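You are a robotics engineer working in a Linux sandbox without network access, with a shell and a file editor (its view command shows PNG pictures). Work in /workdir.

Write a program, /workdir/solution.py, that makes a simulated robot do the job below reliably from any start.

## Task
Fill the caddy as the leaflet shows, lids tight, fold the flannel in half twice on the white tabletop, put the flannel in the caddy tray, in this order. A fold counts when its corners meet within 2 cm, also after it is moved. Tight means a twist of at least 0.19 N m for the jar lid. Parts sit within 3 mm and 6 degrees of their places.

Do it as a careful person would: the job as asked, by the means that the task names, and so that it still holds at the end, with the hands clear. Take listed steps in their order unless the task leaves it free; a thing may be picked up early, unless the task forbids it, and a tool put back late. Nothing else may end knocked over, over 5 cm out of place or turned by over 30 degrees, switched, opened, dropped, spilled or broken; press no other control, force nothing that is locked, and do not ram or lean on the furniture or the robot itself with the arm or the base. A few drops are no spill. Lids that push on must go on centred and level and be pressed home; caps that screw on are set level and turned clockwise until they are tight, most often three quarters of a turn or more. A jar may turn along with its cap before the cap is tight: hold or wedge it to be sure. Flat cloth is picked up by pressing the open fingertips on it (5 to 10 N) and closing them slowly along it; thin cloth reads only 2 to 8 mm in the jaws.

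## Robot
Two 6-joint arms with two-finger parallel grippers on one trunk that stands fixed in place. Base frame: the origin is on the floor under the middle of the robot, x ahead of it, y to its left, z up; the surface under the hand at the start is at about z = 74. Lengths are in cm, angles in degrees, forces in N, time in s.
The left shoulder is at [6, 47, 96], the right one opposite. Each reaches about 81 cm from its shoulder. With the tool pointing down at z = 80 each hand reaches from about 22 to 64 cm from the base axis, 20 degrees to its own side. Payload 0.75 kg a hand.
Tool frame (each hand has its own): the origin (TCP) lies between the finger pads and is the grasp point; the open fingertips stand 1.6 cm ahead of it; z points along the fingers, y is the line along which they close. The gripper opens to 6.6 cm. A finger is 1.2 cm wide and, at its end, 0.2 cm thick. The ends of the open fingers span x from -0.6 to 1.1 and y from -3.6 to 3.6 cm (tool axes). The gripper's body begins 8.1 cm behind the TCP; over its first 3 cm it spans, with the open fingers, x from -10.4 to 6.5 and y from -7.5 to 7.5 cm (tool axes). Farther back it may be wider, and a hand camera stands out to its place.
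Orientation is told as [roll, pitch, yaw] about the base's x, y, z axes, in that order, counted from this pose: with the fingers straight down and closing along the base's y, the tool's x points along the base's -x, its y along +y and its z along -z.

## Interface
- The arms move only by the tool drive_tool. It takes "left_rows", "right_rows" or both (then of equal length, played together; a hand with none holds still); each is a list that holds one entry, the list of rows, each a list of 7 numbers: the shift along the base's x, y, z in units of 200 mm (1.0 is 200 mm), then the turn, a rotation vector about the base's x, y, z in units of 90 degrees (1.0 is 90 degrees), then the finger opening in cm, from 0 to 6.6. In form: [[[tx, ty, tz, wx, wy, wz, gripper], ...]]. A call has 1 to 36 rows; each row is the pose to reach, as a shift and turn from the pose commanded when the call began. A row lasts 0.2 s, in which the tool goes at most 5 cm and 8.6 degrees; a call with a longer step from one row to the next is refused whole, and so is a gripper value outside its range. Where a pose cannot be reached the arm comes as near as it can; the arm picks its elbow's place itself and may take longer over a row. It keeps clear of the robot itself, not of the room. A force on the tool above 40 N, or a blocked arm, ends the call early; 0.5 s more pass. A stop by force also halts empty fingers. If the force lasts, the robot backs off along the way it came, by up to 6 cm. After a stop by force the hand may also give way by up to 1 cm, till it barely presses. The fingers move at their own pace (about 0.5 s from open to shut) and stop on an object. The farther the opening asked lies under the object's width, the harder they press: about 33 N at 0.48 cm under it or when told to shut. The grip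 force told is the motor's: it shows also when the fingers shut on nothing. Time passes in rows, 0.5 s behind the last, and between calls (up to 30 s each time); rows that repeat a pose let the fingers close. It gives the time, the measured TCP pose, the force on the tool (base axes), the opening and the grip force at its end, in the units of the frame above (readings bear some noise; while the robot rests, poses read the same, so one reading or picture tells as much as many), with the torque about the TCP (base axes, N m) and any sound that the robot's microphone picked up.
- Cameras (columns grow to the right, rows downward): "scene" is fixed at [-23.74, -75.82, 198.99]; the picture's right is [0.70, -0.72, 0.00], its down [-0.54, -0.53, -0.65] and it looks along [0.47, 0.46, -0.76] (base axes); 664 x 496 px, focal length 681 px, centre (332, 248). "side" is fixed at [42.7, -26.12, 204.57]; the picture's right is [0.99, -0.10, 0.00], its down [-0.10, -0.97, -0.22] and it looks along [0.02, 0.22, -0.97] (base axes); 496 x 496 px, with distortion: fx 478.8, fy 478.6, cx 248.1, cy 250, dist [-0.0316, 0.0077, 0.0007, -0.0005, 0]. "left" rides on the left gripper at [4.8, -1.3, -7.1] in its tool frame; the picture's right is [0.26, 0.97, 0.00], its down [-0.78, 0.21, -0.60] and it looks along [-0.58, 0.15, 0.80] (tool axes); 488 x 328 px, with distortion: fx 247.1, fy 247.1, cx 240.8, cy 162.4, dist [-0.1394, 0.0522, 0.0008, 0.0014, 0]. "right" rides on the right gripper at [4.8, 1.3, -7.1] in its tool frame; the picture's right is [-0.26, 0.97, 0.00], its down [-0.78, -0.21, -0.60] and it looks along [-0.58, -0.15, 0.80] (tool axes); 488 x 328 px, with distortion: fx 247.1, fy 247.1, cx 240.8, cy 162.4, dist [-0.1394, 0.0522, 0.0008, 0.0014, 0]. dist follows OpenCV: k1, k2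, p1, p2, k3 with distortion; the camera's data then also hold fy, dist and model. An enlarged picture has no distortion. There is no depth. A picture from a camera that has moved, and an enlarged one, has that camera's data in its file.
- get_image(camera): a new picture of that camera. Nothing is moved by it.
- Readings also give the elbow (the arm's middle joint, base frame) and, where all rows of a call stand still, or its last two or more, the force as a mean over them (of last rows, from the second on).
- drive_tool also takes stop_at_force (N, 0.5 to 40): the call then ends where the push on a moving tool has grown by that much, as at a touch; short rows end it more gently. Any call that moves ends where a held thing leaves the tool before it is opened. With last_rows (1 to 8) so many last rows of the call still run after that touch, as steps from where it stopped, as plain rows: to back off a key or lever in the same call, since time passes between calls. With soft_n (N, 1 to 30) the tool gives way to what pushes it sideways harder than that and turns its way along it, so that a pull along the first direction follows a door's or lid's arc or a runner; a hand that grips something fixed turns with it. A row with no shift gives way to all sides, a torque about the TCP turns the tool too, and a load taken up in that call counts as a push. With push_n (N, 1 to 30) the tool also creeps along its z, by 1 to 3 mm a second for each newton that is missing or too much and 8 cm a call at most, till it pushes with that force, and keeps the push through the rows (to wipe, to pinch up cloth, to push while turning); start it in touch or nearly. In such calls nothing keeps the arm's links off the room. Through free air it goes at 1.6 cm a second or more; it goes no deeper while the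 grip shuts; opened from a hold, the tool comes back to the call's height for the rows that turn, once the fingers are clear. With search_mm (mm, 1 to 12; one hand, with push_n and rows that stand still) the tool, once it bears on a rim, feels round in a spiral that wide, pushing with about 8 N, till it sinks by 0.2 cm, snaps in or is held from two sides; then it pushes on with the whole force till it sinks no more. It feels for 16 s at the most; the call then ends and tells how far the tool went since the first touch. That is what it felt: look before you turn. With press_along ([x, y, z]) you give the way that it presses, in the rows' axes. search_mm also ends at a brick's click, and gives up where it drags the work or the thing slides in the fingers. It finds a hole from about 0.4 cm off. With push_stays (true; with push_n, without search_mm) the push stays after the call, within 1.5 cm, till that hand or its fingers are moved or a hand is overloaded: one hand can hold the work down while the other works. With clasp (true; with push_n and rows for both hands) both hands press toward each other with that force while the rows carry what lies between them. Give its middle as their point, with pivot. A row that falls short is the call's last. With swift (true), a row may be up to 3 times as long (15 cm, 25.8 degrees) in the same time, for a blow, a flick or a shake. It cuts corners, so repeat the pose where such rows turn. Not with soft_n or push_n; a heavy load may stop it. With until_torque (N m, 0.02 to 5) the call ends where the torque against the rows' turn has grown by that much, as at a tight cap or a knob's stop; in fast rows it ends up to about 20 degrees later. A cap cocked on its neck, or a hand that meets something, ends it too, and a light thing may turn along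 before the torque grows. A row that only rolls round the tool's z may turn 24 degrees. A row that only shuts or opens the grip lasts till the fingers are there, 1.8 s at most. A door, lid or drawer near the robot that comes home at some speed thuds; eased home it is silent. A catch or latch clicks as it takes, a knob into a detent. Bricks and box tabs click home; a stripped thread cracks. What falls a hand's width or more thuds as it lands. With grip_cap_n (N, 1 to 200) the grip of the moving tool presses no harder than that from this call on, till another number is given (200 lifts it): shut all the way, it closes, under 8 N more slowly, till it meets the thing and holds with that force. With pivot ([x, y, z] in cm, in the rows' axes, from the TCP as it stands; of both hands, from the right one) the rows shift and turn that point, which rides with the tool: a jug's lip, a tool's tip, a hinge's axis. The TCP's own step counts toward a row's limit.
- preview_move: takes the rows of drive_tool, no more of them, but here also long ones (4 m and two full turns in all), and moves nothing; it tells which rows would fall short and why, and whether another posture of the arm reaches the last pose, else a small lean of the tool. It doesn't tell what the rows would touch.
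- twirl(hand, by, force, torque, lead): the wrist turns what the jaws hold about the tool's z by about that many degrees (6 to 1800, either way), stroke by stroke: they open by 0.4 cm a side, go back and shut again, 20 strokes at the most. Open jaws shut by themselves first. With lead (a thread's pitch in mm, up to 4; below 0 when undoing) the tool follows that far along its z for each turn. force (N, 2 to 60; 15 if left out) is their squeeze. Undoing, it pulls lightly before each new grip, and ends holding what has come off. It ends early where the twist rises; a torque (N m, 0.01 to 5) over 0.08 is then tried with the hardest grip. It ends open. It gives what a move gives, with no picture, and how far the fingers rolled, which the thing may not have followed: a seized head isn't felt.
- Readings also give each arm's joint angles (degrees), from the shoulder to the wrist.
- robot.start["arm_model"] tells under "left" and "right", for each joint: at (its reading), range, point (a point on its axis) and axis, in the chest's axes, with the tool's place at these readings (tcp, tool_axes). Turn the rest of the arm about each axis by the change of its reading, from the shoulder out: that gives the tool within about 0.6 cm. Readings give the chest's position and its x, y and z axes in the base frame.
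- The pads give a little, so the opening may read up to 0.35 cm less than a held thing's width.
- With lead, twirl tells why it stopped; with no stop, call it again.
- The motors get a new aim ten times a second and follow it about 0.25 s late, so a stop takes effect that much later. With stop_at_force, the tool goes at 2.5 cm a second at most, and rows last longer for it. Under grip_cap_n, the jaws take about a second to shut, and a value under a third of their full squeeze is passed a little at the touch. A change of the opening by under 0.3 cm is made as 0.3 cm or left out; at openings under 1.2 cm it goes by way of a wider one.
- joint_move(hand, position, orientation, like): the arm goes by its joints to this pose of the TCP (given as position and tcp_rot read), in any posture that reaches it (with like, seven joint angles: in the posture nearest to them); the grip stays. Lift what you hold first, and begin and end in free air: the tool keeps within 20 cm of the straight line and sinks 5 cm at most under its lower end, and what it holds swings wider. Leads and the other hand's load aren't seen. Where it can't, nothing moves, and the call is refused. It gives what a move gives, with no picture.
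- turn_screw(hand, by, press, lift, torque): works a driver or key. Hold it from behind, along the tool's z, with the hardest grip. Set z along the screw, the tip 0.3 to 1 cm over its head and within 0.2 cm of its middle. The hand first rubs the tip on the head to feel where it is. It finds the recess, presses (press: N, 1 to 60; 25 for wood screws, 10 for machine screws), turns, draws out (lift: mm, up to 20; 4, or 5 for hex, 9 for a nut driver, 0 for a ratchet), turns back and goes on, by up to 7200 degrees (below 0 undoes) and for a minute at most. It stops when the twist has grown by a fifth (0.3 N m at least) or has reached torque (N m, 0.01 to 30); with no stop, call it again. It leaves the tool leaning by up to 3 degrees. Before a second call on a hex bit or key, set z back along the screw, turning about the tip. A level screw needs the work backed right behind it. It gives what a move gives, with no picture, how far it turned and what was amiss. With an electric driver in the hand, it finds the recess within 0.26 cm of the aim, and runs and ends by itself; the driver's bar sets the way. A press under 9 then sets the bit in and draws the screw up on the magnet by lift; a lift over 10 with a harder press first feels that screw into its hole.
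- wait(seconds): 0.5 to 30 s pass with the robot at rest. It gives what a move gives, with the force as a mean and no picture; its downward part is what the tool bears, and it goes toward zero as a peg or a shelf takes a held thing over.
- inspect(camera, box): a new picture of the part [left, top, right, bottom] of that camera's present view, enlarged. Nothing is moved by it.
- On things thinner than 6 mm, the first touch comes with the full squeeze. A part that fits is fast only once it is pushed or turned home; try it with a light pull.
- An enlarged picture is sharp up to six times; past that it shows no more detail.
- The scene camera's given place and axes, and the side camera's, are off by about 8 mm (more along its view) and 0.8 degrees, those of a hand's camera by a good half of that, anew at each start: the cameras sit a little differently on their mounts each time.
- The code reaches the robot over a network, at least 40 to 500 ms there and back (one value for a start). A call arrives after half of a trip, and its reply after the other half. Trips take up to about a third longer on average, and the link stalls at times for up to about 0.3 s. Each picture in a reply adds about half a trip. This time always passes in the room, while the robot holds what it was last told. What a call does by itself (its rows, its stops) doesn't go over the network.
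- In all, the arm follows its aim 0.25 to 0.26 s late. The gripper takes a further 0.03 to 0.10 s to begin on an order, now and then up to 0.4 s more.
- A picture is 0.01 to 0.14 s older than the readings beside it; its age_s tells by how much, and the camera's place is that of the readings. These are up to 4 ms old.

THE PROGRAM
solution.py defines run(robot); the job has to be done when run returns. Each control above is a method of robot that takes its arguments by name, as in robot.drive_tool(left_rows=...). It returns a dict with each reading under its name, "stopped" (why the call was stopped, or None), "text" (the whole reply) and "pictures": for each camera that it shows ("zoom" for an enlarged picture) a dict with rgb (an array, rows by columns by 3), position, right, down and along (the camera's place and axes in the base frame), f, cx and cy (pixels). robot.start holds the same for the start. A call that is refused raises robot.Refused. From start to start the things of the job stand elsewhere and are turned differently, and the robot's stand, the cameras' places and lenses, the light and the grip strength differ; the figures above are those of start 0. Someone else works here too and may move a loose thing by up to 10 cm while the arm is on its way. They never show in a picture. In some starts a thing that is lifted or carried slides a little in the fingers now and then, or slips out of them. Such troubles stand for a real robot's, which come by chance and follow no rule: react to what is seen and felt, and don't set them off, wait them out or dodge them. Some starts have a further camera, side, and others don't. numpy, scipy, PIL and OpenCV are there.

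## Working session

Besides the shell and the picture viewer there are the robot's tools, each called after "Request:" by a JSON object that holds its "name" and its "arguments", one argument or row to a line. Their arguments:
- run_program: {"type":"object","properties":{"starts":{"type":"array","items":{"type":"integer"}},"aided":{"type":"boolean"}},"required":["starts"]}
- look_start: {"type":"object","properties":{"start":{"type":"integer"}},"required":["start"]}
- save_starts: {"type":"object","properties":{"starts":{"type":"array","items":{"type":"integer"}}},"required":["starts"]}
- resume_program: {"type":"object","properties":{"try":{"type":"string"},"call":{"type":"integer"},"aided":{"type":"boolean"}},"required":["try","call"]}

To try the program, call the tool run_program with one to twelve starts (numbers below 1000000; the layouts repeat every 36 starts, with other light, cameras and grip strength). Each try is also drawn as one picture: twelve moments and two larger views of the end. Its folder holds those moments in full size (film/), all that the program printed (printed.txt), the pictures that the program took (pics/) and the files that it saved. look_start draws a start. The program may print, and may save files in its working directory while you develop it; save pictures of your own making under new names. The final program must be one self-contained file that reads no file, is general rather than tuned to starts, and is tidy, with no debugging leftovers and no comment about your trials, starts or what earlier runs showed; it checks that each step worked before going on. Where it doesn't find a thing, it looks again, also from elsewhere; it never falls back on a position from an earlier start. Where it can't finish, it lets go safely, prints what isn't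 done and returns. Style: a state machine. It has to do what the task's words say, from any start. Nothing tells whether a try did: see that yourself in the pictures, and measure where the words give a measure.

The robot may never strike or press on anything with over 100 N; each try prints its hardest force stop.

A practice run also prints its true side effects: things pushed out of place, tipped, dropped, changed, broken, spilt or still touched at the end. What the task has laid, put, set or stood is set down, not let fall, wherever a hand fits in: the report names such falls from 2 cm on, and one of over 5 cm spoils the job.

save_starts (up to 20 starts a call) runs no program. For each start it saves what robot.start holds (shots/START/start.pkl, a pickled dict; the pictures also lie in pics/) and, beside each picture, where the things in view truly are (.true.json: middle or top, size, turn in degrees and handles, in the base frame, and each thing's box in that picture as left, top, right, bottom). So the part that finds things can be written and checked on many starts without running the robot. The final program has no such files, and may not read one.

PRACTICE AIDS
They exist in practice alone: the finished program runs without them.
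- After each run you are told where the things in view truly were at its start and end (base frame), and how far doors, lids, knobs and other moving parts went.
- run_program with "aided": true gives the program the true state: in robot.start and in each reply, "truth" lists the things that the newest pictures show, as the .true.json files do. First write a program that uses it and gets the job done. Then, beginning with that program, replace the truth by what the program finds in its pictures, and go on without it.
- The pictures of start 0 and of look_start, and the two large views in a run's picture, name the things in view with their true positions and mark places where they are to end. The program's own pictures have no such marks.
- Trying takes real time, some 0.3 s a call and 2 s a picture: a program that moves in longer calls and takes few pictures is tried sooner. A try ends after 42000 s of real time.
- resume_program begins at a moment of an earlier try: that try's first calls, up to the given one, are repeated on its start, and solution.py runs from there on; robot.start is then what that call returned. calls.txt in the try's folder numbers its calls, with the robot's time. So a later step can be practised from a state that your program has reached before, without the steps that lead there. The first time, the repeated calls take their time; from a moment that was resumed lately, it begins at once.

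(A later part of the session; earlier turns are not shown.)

View /workdir/view/m.png

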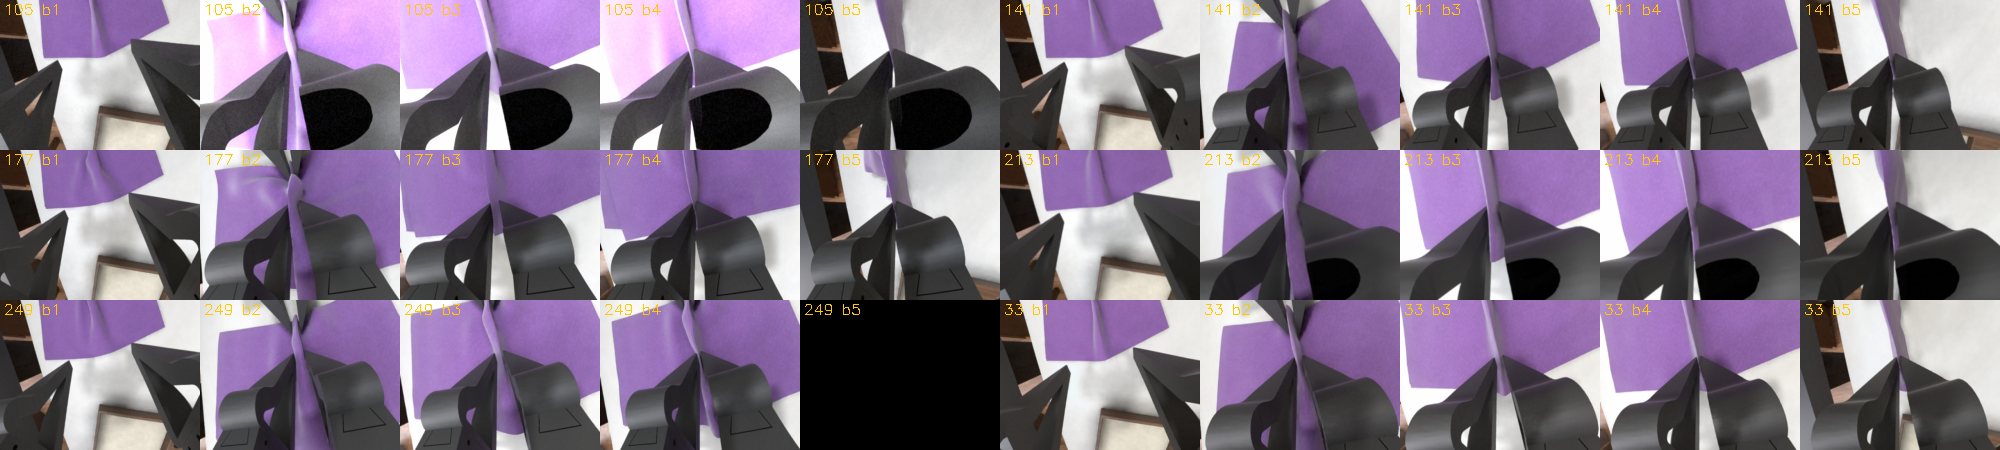

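```bash
cd /workdir && ls && wc -l src/* && cat dev/f2.py && cat dev/exp64.py
```

```text
__pycache__
cache
dev
pics
runs
shots
solution.py
src
start0
view
    16 src/00_head.py
    92 src/10_geometry.py
    48 src/15_kinematics.py
   239 src/20_arm.py
   216 src/30_view.py
   109 src/35_caddy.py
   123 src/37_parts.py
   121 src/40_eyes.py
   105 src/50_bench.py
   117 src/55_scout.py
   165 src/60_handling.py
   127 src/62_fitting.py
    95 src/70_outline.py
   185 src/72_touch.py
   163 src/75_folding.py
   108 src/77_stowing.py
   162 src/90_job.py
  2191 total
def tcorn(me):
    me.eyes.look('scene'); return np.array(me.rig.robot.truth['flannel']['own_corners'])
class Spy:
    def __init__(s,me,tag):
        s.me=me; s.T=T=tcorn(me); i=np.argsort(T[:,0]); n,f=sorted(i[:2],key=lambda k:-T[k,2]),sorted(i[2:],key=lambda k:-T[k,2]); s.o=[*n,*f]; s.k=0
        s.log=['%s d %.2f'%(tag,(T[s.o[0]]+T[s.o[2]]-T[s.o[1]]-T[s.o[3]])[0]/2)]; s.mid=T.mean(0)
    def __call__(s,name,pic=True):
        L,R=s.me.rig.arms; C=tcorn(s.me); D=(C-s.T)[s.o]; s.k+=1
        if name=='hang': s.log.append('hang %.2f/%.2f z%s y%s'%(L.width,R.width,(C-C.mean(0))[s.o,2].round(1),(C-C.mean(0))[s.o,1].round(1)))
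        elif name=='end':
            s.log.append('END %.2f x%s y%s'%(length(C[:,None]-C).max(),(C-C.mean(0))[s.o,0].round(1),(C-C.mean(0))[s.o,1].round(1))); dbg('F2',' | '.join(s.log).replace('. ','.0 '))
        else: s.log.append('%s %.2f/%.2f u%s'%(name,L.width,R.width,D[:,0].round(1))+(' at %.1f'%(L.tip-s.mid)[0] if s.k==1 else ''))
        if pic: jpg('b%d'%s.k,s.me.eyes.look('right'))
def spy_tent(me,label):
    if label=='HANG': me.spy('hang')
def start_fold(self,strip,tag,inset=3.0,force=7.0):
    rig,(left,right)=self.rig,self.rig.arms; sides={left:NEAR,right:FAR}
    self.come_over({arm:resting_at(edge_rotation(strip.inward(side),22,True),strip.spot(side,1.0)+13*UP) for arm,side in sides.items()},Arm.OPEN)
    seen={arm:self.look_down(arm,strip,side) for arm,side in sides.items()}; across=unit(seen[left].inward(NEAR)-seen[right].inward(FAR)); edge=seen[right].spot(FAR,0.0); self.spy=Spy(self,tag)
    hold,_=self.land({left:(edge_rotation(across,self.PINCH_LEAN,True),seen[left].spot(NEAR,inset)-0.1*UP)},Arm.OPEN,force); self.shut(hold); self.spy('L')
    return across,edge,hold
def drive(raw,fold):
    robot=Logged(raw); job=Job(robot); cached_calibration(robot,job.rig,job.eyes,job.scout); job.calibrated=True; job.to_do=[]; job.TRIES=1; F=job.folder; k=counter()
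    def fs(strip):
        try: return fold(F,strip,k)
        finally:
            if hasattr(F,'spy'): F.spy('end',False)
    F.fold_strip=fs; job.stow=lambda:None; job.give_up=lambda:None; job.run()
def drive_all(raw,fold):
    robot=Logged(raw); job=Job(robot); cached_calibration(robot,job.rig,job.eyes,job.scout); job.calibrated=True; F=job.folder; k=counter()
    def fs(strip):
        job.TRIES=0; dbg('AT',robot.n); _pk.dump((strip.corners,job.eyes.caddy),open('strip.pk','wb'))
        try: return fold(F,strip,k)
        finally:
            if hasattr(F,'spy'): F.spy('end',False)
    F.fold_strip=fs; job.stow=lambda:None; job.give_up=lambda:None; job.run()
def zipper(self,strip,k):
    rig,(L,R)=self.rig,self.rig.arms; inset=(1.5,2.2)[k%2]; end=12-inset; H=1.2
    across,edge,hold=start_fold(self,strip,'in%.1f'%inset,inset,9); foot=edge+((L.tip-edge)@across)*across
    self.rise(hold,0.2); rig.move(L,fingertips_at(edge_rotation(across,41,True),L.tip+0.3*UP),pace=1.0)
    def at(d): return resting_at(edge_rotation(-across,np.interp(d,(3.4,end),(40,28)),True),foot+d*across+H*UP)
    rig.move(R,at(3.4)@frame(None,-5*UP),pace=2.0,grip=5.0); rig.move(R,at(3.4),pace=.7); rig.follow({R:R.line(at(3.4),1.0,least=3)}); rig.play({R:[R.q+R.lag]*12},{R:np.linspace(4.7,.9,11)}); self.spy('b')
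    ds=np.linspace(3.4,end,20)[1:]; rig.play({R:R.commands([R.joints_for(at(d)) for d in ds])}); self.spy('s'); self.shut({R:R.q+R.lag},1)
    self.spy('e'); self.check_layers(4,L,R); self.PINCH_LEAN,self.SLOPE,self.HIGHER,self.BITES=36,0,R.tip[2]-L.tip[2],((9,28),)
    return self.lay_strip(across,{L:L.q+L.lag})
def main(raw): drive(raw,zipper)
```

```bash
cd /workdir && cat src/72_touch.py src/75_folding.py
```

```text
# ---------------------------------------------------------------- fingertips on cloth

def fingertips_at(rotation, point):
    return frame(rotation, point - rotation @ TIP)


def resting_at(rotation, point):
    """The hand's pose with the lower edge of its fingertips on the point's level."""
    return fingertips_at(rotation, point + 0.6 * abs(rotation[2, 0]) * UP)


def lay_track(rotation, end, way, knots):
    """Poses that lay hanging cloth along a way; a knot is (distance before the end, height, lean)."""
    knots = np.array(knots, float)
    gone = np.append(0, np.cumsum(length(np.diff(knots[:, :2], axis=0))))
    steps = np.linspace(0, gone[-1], int(gone[-1] / 1.1) + 2)
    return [fingertips_at(turn(np.cross(-way, UP) * math.radians(lean)) @ rotation, end - before * way + height * UP)
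            for before, height, lean in zip(*(np.interp(steps, gone, column) for column in knots.T))]


class Toucher:
    """Finds the flannel, and lands on it, drags, pinches and lays it."""

    MARGINS = ((36, 1.5), (30, 0.8), (20, 0.3))

    def __init__(self, rig, eyes, bench, scout):
        self.rig, self.eyes, self.bench, self.scout = rig, eyes, bench, scout

    def border_from_above(self, places, level):
        points = [np.zeros((0, 3))]
        for x, y in places:
            arms = self.rig.arms if y > -6 else self.rig.arms[::-1]
            view = self.scout.overlook(arms[0], x, y, 30.0) or self.scout.overlook(arms[1], x, y, 30.0)
            if view:
                points.append(cloth_border(view, level))
        return np.vstack(points)

    def find(self, expected, level=TABLE_Z + 0.2):
        """The flannel's outline; it is looked for where it is expected, then all over the table."""
        guess, seen = expected, 0.0
        for attempt in range(4):
            (x, y), reach = guess.middle[:2], np.ptp(guess.corners[:, 0]) / 2
            places = [(x - 1, y)] if reach < 10 and not attempt else [(x - 0.7 * reach, y), (x + 0.55 * reach, y)]
            points = self.border_from_above(places, level)
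            if len(points) < 60 or attempt == 2:
                points = self.border_from_above([(30, 12), (43, 12), (55, 12), (40, 38), (42, -22)], level)
            if len(points) >= 60:
                corners, seen = fit_sides(box_around(points, expected.forward), points)
                guess = Outline(corners)
                spy_outline(self, guess, seen, points)  #dbg
                if seen.min() > 0.45 and guess.sides.min() > 0.4 * SHEET:
                    return guess
        raise Trouble("the flannel's outline is not in sight")

    def look_down(self, arm, outline, side):
        """The outline, corrected by what the hand's own camera shows around one side."""
        corners, seen = fit_sides(outline.corners, cloth_border(self.eyes.look(arm.side), outline.corners[0, 2]))
        dbg('DOWN', arm.side, seen, length(corners - outline.corners))  #dbg
        if min(seen[side - 1], seen[side], seen[side - 3]) < 0.06:
            raise Trouble("the flannel is not where it was")
        return Outline(corners)

    def first_fit(self, options, demands, purpose, margins=MARGINS):
        """The first option with room for the hands and the cloth; demands(option) gives their poses and points."""
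        obstacles, to_caddy = self.bench.obstacles(), inverse(self.eyes.caddy)
        for elbow, gap in margins:
            for option in options:
                poses, cloth = demands(option)
                if (all((np.abs(carry(to_caddy, point)[:2]) - CADDY_HALF).max() > gap / 2 for point in cloth)
                        and all(arm.reaches(pose, elbow, 100.0) for arm in poses for pose in poses[arm])
                        and all(hand_gap(carry(inverse(pose), obstacles), 6.0) > gap
                                and self.bench.room_gap(pose) > -4 * (pose[0, 3] > 45)
                                for arm in poses for pose in poses[arm])):
                    return option
        raise Trouble(f"there is no room to {purpose}")

    def come_over(self, goals, grip=None):
        """Bring the hands to poses above the flannel, passing over the caddy's things."""
        rig = self.rig
        if len(goals) == 1:
            self.scout.park(rig.other(*goals))
        low = {arm: shifted(arm.pose, (Scout.TRAVEL_Z - arm.place[2]) * UP) for arm in goals
               if arm.place[2] < Scout.TRAVEL_Z - 1}
        if low:
            rig.move_all(low)
        rig.move_all({arm: shifted(pose, max(Scout.TRAVEL_Z - pose[2, 3], 0) * UP) for arm, pose in goals.items()},
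                     4.0, grip)

    def land(self, places, width, force, pulls=None):
        """Set the open fingertips down at their places ({arm: (rotation, point)}) and bear on them.

        Returns the commands that keep up the force, and the points touched.
        """
        rig = self.rig
        poses = {arm: resting_at(*place) for arm, place in places.items()}
        rig.move_all({arm: shifted(pose, 2.5 * UP) for arm, pose in poses.items()}, grip=width)
        rig.move_all({arm: shifted(pose, 0.9 * UP) for arm, pose in poses.items()}, 1.0)
        for height in (0.8, 0.7, 0.6):
            if max(length((arm.place - pose[:3, 3])[:2]) for arm, pose in poses.items()) > 0.07:
                rig.follow({arm: arm.line(shifted(pose, height * UP), 1.0, least=3) for arm, pose in poses.items()})
        paths = {arm: arm.line(pose, 0.3, least=3) for arm, pose in poses.items()}
        down = {arm: arm.commands(path) for arm, path in paths.items()}
        self.play({arm: rows + [arm.pressing(rows[-1], f) for f in (2, 4, 5)] for arm, rows in down.items()})
        touched, commands = {}, {}
        for arm, (rotation, point) in places.items():
            point = at_height(point, arm.lowest)
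            touched[arm] = point + (pulls[arm] if pulls else 0)
            here, there = (arm.joints_for(resting_at(rotation, p)) for p in (point, touched[arm]))
            middle, half = arm.slack(here)
            base = here + middle + half * np.sign(paths[arm][-1] - paths[arm][0])
            commands[arm] = [arm.pressing(base + (there - here) * part, f)
                             for part, f in ((0.5, 5), (1, 5), (1, (5 + force) / 2), (1, force))]
        self.play(commands)
        return {arm: rows[-1] for arm, rows in commands.items()}, touched

    def play(self, commands, grips=None):
        stop = self.rig.play(commands, grips)
        if stop:
            raise Trouble(stop)

    def shut(self, hold, rows=2):
        """Close the fingers slowly, each step taking that many rows, while the arms keep their commands."""
        for _ in range(4):
            widths = {arm: np.append(np.repeat(np.arange(min(arm.grip, arm.width + 0.1) - 0.33, 0.2, -0.33), rows),
                                     [0.0] * 3) for arm in hold}
            count = max(len(some) for some in widths.values())
            if not self.rig.play({arm: [hold[arm]] * count for arm in hold}, widths):
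                return

    def rise(self, hold, height):
        """Ease the force off and lift the hands straight up."""
        paths = {arm: arm.commands(arm.line(shifted(arm.pose, (height + 0.1) * UP), max(0.4, height / 4), least=3))
                 for arm in hold}
        self.play({arm: list(np.linspace(hold[arm], path[0], 4)[1:-1]) + path for arm, path in paths.items()})

    def drag(self, outline, goal, hands, width, stretch=0.0):
        """Slide the flannel to a goal; hands: {arm: (x, y, yaw, lean)} in the flannel's own axes."""
        begin, end = table_values(outline.pose), table_values(goal.pose)
        end[2] = begin[2] + math.degrees(wrap(math.radians(end[2] - begin[2])))

        def track(arm, option, count, level=outline.corners[0, 2]):
            (x, y, yaw, lean), (twist, more, share) = hands[arm], option
            rotation = hand_rotation(math.radians(yaw + twist), math.radians(lean + more))
            return [table_pose(*(begin + (end - begin) * part))
                    @ resting_at(rotation, np.array([x, share * y + np.sign(y) * stretch * part, level - TABLE_Z]))
                    for part in np.linspace(0, 1, count)]

        options = sorted(itertools.product((0, -45, 45, -90, 90), (0, 10, 20, 30), (1.0, 0.65)),
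                         key=lambda option: abs(option[0]) / 30 + option[1] / 10 + 6 * (1 - option[2]))
        chosen = {arm: self.first_fit(options, lambda option: ({arm: track(arm, option, 5)}, []), "drag the flannel")
                  for arm in hands}
        dbg('DRAG', begin, end, list(chosen.values()))  #dbg
        first = {arm: track(arm, option, 1)[0] for arm, option in chosen.items()}
        self.come_over(first, width)
        _, touched = self.land({arm: (pose[:3, :3], at_height(carry(pose, TIP), outline.corners[0, 2]))
                                for arm, pose in first.items()}, width, 5.0)
        count = 8 + int(length(end[:2] - begin[:2]) / 1.5 + abs(end[2] - begin[2]) / 7)
        commands = {arm: [arm.pressing(command, 4.5) for command in
                          arm.commands([arm.joints_for(pose) for pose in track(arm, option, count, touched[arm][2])])]
                    for arm, option in chosen.items()}
        self.play(commands)
        self.rise({arm: rows[-1] for arm, rows in commands.items()}, 4.0)

    def lay(self, tracks, way):
        """Lay what hangs from the hands along their tracks, open the fingers and lift them off."""
        rig = self.rig
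        rig.move_all({arm: shifted(track[0], 3 * UP) for arm, track in tracks.items()}, 1.5)
        rig.follow({arm: arm.line(track[0], 1.5) + [arm.joints_for(pose) for pose in track]
                    for arm, track in tracks.items()})
        widths = [1, 2, 3, 4, 5, 6, 6]
        rig.play({arm: arm.commands([arm.joints_for(shifted(track[-1], width * (0.1 * UP + 0.35 * way)))
                                     for width in widths]) for arm, track in tracks.items()},
                 dict.fromkeys(tracks, widths))
        rig.move_all({arm: shifted(arm.pose, 7 * UP + 1.5 * way) for arm in tracks}, 1.5)

    def put_down(self):
        """Lower cloth that is still in the fingers onto what lies below, and let go."""
        holding = [arm for arm in self.rig.arms if arm.grip < 0.5]
        if holding:
            over_caddy = min((np.abs(carry(inverse(self.eyes.caddy), arm.tip)[:2]) - CADDY_HALF).max()
                             for arm in holding) < 8
            drop = max(min(arm.tip[2] for arm in holding) - TABLE_Z - (4.0 if over_caddy else 1.0), 0)
            self.rig.play({arm: arm.commands(arm.line(shifted(arm.pose, -drop * UP), 1.2)) for arm in holding},
                          stop_at_force=15)
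            self.rig.play({arm: [arm.q + arm.lag] * 5 for arm in holding}, dict.fromkeys(holding, [1, 2, 3, 4, 5]))
# ---------------------------------------------------------------- folding the flannel

AHEAD = np.array([1.0, 0.0, 0.0])
ASIDE = np.array([0.0, 1.0, 0.0])
HALF_SHEET = SHEET / 2


def edge_rotation(inward, lean, camera_inside):
    """The fingers close along an edge of the flannel and lean toward its inside."""
    return hand_rotation(heading(-inward if camera_inside else inward), math.radians(lean), heading(inward))


class Folder(Toucher):
    """Folds by pinching up the middle line, so that both halves hang, and laying them down together."""

    LINES = np.arange(1.0, 24.0, 1.0)
    PINCH_LEAN = 28
    BITES = ((4.6, 38), (6.8, 30), (9.0, 24))
    BITE_HEIGHT = 0.55
    BITE_WIDTH = 5.5
    SLOPE = 5
    HIGHER = 1.0

    def sheet_place(self):
        """Where the open flannel is to lie for the first fold."""
        def demands(sheet):
            pinches = {arm: resting_at(edge_rotation(sheet.inward(side), 14, False), sheet.spot(side, 2.5))
                       for arm, side in zip(self.rig.arms, (LEFT, RIGHT))}
            tracks = self.sheet_tracks(sheet, {arm: carry(pose, TIP) for arm, pose in pinches.items()})
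            sweep = sheet.middle - 5 * AHEAD + 16.7 * with_height(circle(24), 0.0)
            return ({arm: [pinches[arm], *tracks[arm][::-4], tracks[arm][0]] for arm in tracks},
                    np.vstack([sheet.border, sweep]))

        options = [Outline.placed(x, y, 0, SHEET, SHEET) for y in self.LINES for x in (42.0, 39.5)]
        return self.first_fit(options, demands, "fold the flannel")

    def spread(self, sheet, goal):
        """Draw the open flannel to its place by the near corners, stretching it flat."""
        x, y = 3.0 - sheet.depth / 2, sheet.sides[NEAR] / 2 - 2.5
        self.drag(sheet, goal, {self.rig.left: (x, y, -90, 10), self.rig.right: (x, -y, 90, 10)}, 2.0,
                  float(np.clip((SHEET - sheet.sides[NEAR]) / 2 + 0.3, 0.3, 1.3)))

    def sheet_tracks(self, sheet, held):
        hang, apart = HALF_SHEET - 1.7, length(held[self.rig.left] - held[self.rig.right])
        knots = [(hang + 7, hang + 0.5, 10), (hang + 5.5, hang - 1.5, 8), (hang - 1, hang - 3, 3), (6, 5.5, 0),
                 (1.5, 0.3, 0), (0, 0.3, 0)]
        end = sheet.middle - 12 * AHEAD
        return {arm: lay_track(edge_rotation(-sign * ASIDE, 14, False),
                               at_height(end + sign * apart / 2 * ASIDE, held[arm][2] + 0.35), -AHEAD, knots)
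                for arm, sign in zip(self.rig.arms, (1, -1))}

    def fold_sheet(self, sheet):
        """The first fold: each hand pinches up one end of the middle line. Returns where the strip should lie."""
        left, right = self.rig.arms
        sides = {left: LEFT, right: RIGHT}
        self.come_over({arm: resting_at(edge_rotation(sheet.inward(side), 14, False), sheet.spot(side, 2.5) + 13 * UP)
                        for arm, side in sides.items()}, 4.0)
        spots = {arm: self.look_down(arm, sheet, side).spot(side, 2.5) for arm, side in sides.items()}
        outward = {arm: unit(spots[arm] - spots[self.rig.other(arm)]) for arm in spots}
        rotations = {arm: edge_rotation(-outward[arm], 14, False) for arm in spots}
        hold, held = self.land({arm: (rotations[arm], spots[arm] + 0.1 * UP) for arm in spots}, 4.0, 7.0,
                               {arm: 0.3 * outward[arm] for arm in spots})
        self.shut(hold)
        dbg('PINCH1', left.width, right.width)  #dbg
        self.check_layers(2, left, right)
        self.rig.move_all({arm: resting_at(rotations[arm], held[arm] + (HALF_SHEET + 1.8) * UP) for arm in held}, 1.5)
        self.check_layers(2, left, right)
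        self.lay(self.sheet_tracks(sheet, held), -AHEAD)
        return Outline.placed(sheet.middle[0] - 6.3, sheet.middle[1], 0, HALF_SHEET, SHEET)

    @staticmethod
    def check_layers(layers, *arms):
        if not all(0.045 * layers < arm.width < 0.1 * layers + 0.25 for arm in arms):
            raise Trouble("the fingers do not hold the flannel as meant")

    def strip_place(self):
        """Where the strip is to lie, lengthwise and with its fold on the left, for the second fold."""
        def demands(goal):
            pinch = goal.spot(NEAR, 3.0)
            return ({self.rig.left: [resting_at(edge_rotation(goal.forward, self.PINCH_LEAN, True), pinch)],
                     self.rig.right: self.bite_poses(pinch, goal.forward)}, goal.border)

        options = [Outline.placed(39.5, y, -90, HALF_SHEET, SHEET) for y in self.LINES + 0.5]
        return self.first_fit(options, demands, "fold the flannel again")

    def turn_strip(self, strip, goal):
        self.drag(strip, goal, {self.rig.left: (0, 9, 0, 18), self.rig.right: (0, -9, 90, 18)}, 1.5, 0.35)

    def bite_poses(self, foot, across):
        return [resting_at(edge_rotation(-across, lean, True), foot + distance * across + self.BITE_HEIGHT * UP)
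                for distance, lean in self.BITES]

    def fold_strip(self, strip):
        """The second fold. Returns where the packet should lie.

        The left hand pinches up the middle line near the first fold. The right hand carries
        that crease on toward the open edge, bite by bite, and keeps the last bite.
        """
        rig, (left, right) = self.rig, self.rig.arms
        sides = {left: NEAR, right: FAR}
        self.come_over({arm: resting_at(edge_rotation(strip.inward(side), 22, True), strip.spot(side, 1.0) + 13 * UP)
                        for arm, side in sides.items()}, Arm.OPEN)
        seen = {arm: self.look_down(arm, strip, side) for arm, side in sides.items()}
        across = unit(seen[left].inward(NEAR) - seen[right].inward(FAR))
        edge = seen[right].spot(FAR, 0.0)
        hold, _ = self.land({left: (edge_rotation(across, self.PINCH_LEAN, True), seen[left].spot(NEAR, 3.0) - 0.1 * UP)},
                            Arm.OPEN, 7.0)
        spy_tent(self, None)  #dbg
        self.shut(hold)
        spy_tent(self, 'PINCH2')  #dbg
        self.check_layers(4, left)
        for pose in self.bite_poses(edge + ((left.tip - edge) @ across) * across, across):
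            self.bite(pose)
        return self.lay_strip(across, hold)

    def bite(self, pose):
        """The right hand lets go, straddles the ridge at the pose and closes on it."""
        rig, arm = self.rig, self.rig.right
        if arm.grip < 1:
            rig.play({arm: [arm.q + arm.lag] * 4}, {arm: [1.5, 3.0, 4.5, self.BITE_WIDTH]})
        rig.move(arm, pose @ frame(None, -(1.5 if arm.grip < Arm.OPEN else 5.0) * UP), pace=2.0, grip=self.BITE_WIDTH)
        rig.move(arm, pose, pace=0.7)
        rig.follow({arm: arm.line(pose, 1.0, least=3)})
        self.shut({arm: arm.q + arm.lag}, 1)
        spy_tent(self, 'BITE')  #dbg
        self.check_layers(4, *rig.arms)

    def lay_strip(self, across, hold):
        """Lift the ridge till the halves hang, and lay them toward the robot."""
        left, right = self.rig.arms
        apart, hang = (right.tip - left.tip) @ across, 12.0
        middle = at_height((left.tip + right.tip) / 2, TABLE_Z)
        knots = [(hang + 8, hang + 1, 20), (hang + 5.5, hang - 1, 20), (hang - 2, hang - 3, 20), (4, 5.5, 6),
                 (1, 0.5, 0), (0, 0.5, 0)]
        hands = {left: (1, self.PINCH_LEAN + self.SLOPE, 0.0), right: (-1, self.BITES[-1][1] - self.SLOPE, self.HIGHER)}

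        def hanging(y):
            return {arm: fingertips_at(edge_rotation(sign * across, lean, True),
                                       np.array([middle[0], y, TABLE_Z + hang + 3.5 + up]) - sign * apart / 2 * across)
                    for arm, (sign, lean, up) in hands.items()}

        def tracks(end):
            return {arm: lay_track(edge_rotation(-sign * ASIDE, lean, True),
                                   np.array([end[0], end[1] + sign * (apart / 2 + 0.05), TABLE_Z + 0.25 + max(up, 0) / 2]),
                                   -AHEAD, knots) for arm, (sign, lean, up) in hands.items()}

        def packet(end):
            return Outline.placed(end[0] + 4.2, end[1] - 1.0, 0, HALF_SHEET, HALF_SHEET)

        lines = sorted(self.LINES - 3, key=lambda y: abs(y - middle[1]))
        end = self.first_fit([(x, y) for y in lines for x in (30.0, 28.0)],
                             lambda end: ({arm: track[::-3] + track[:1] for arm, track in tracks(end).items()},
                                          np.vstack([packet(end).border, packet(end).border + 8 * AHEAD])),
                             "lay the flannel down")
        line = self.first_fit(np.linspace(middle[1], end[1] - 3, 8),
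                              lambda y: ({arm: [pose] for arm, pose in hanging(y).items()}, []), "lift the flannel")
        dbg('LAY2', middle, line, end, apart)  #dbg
        self.rise(hold, 0.4)
        self.rig.move_all(hanging(line), 1.2)
        spy_tent(self, 'HANG')  #dbg
        self.check_layers(4, left, right)
        self.lay(tracks(end), -AHEAD)
        return packet(end)
```

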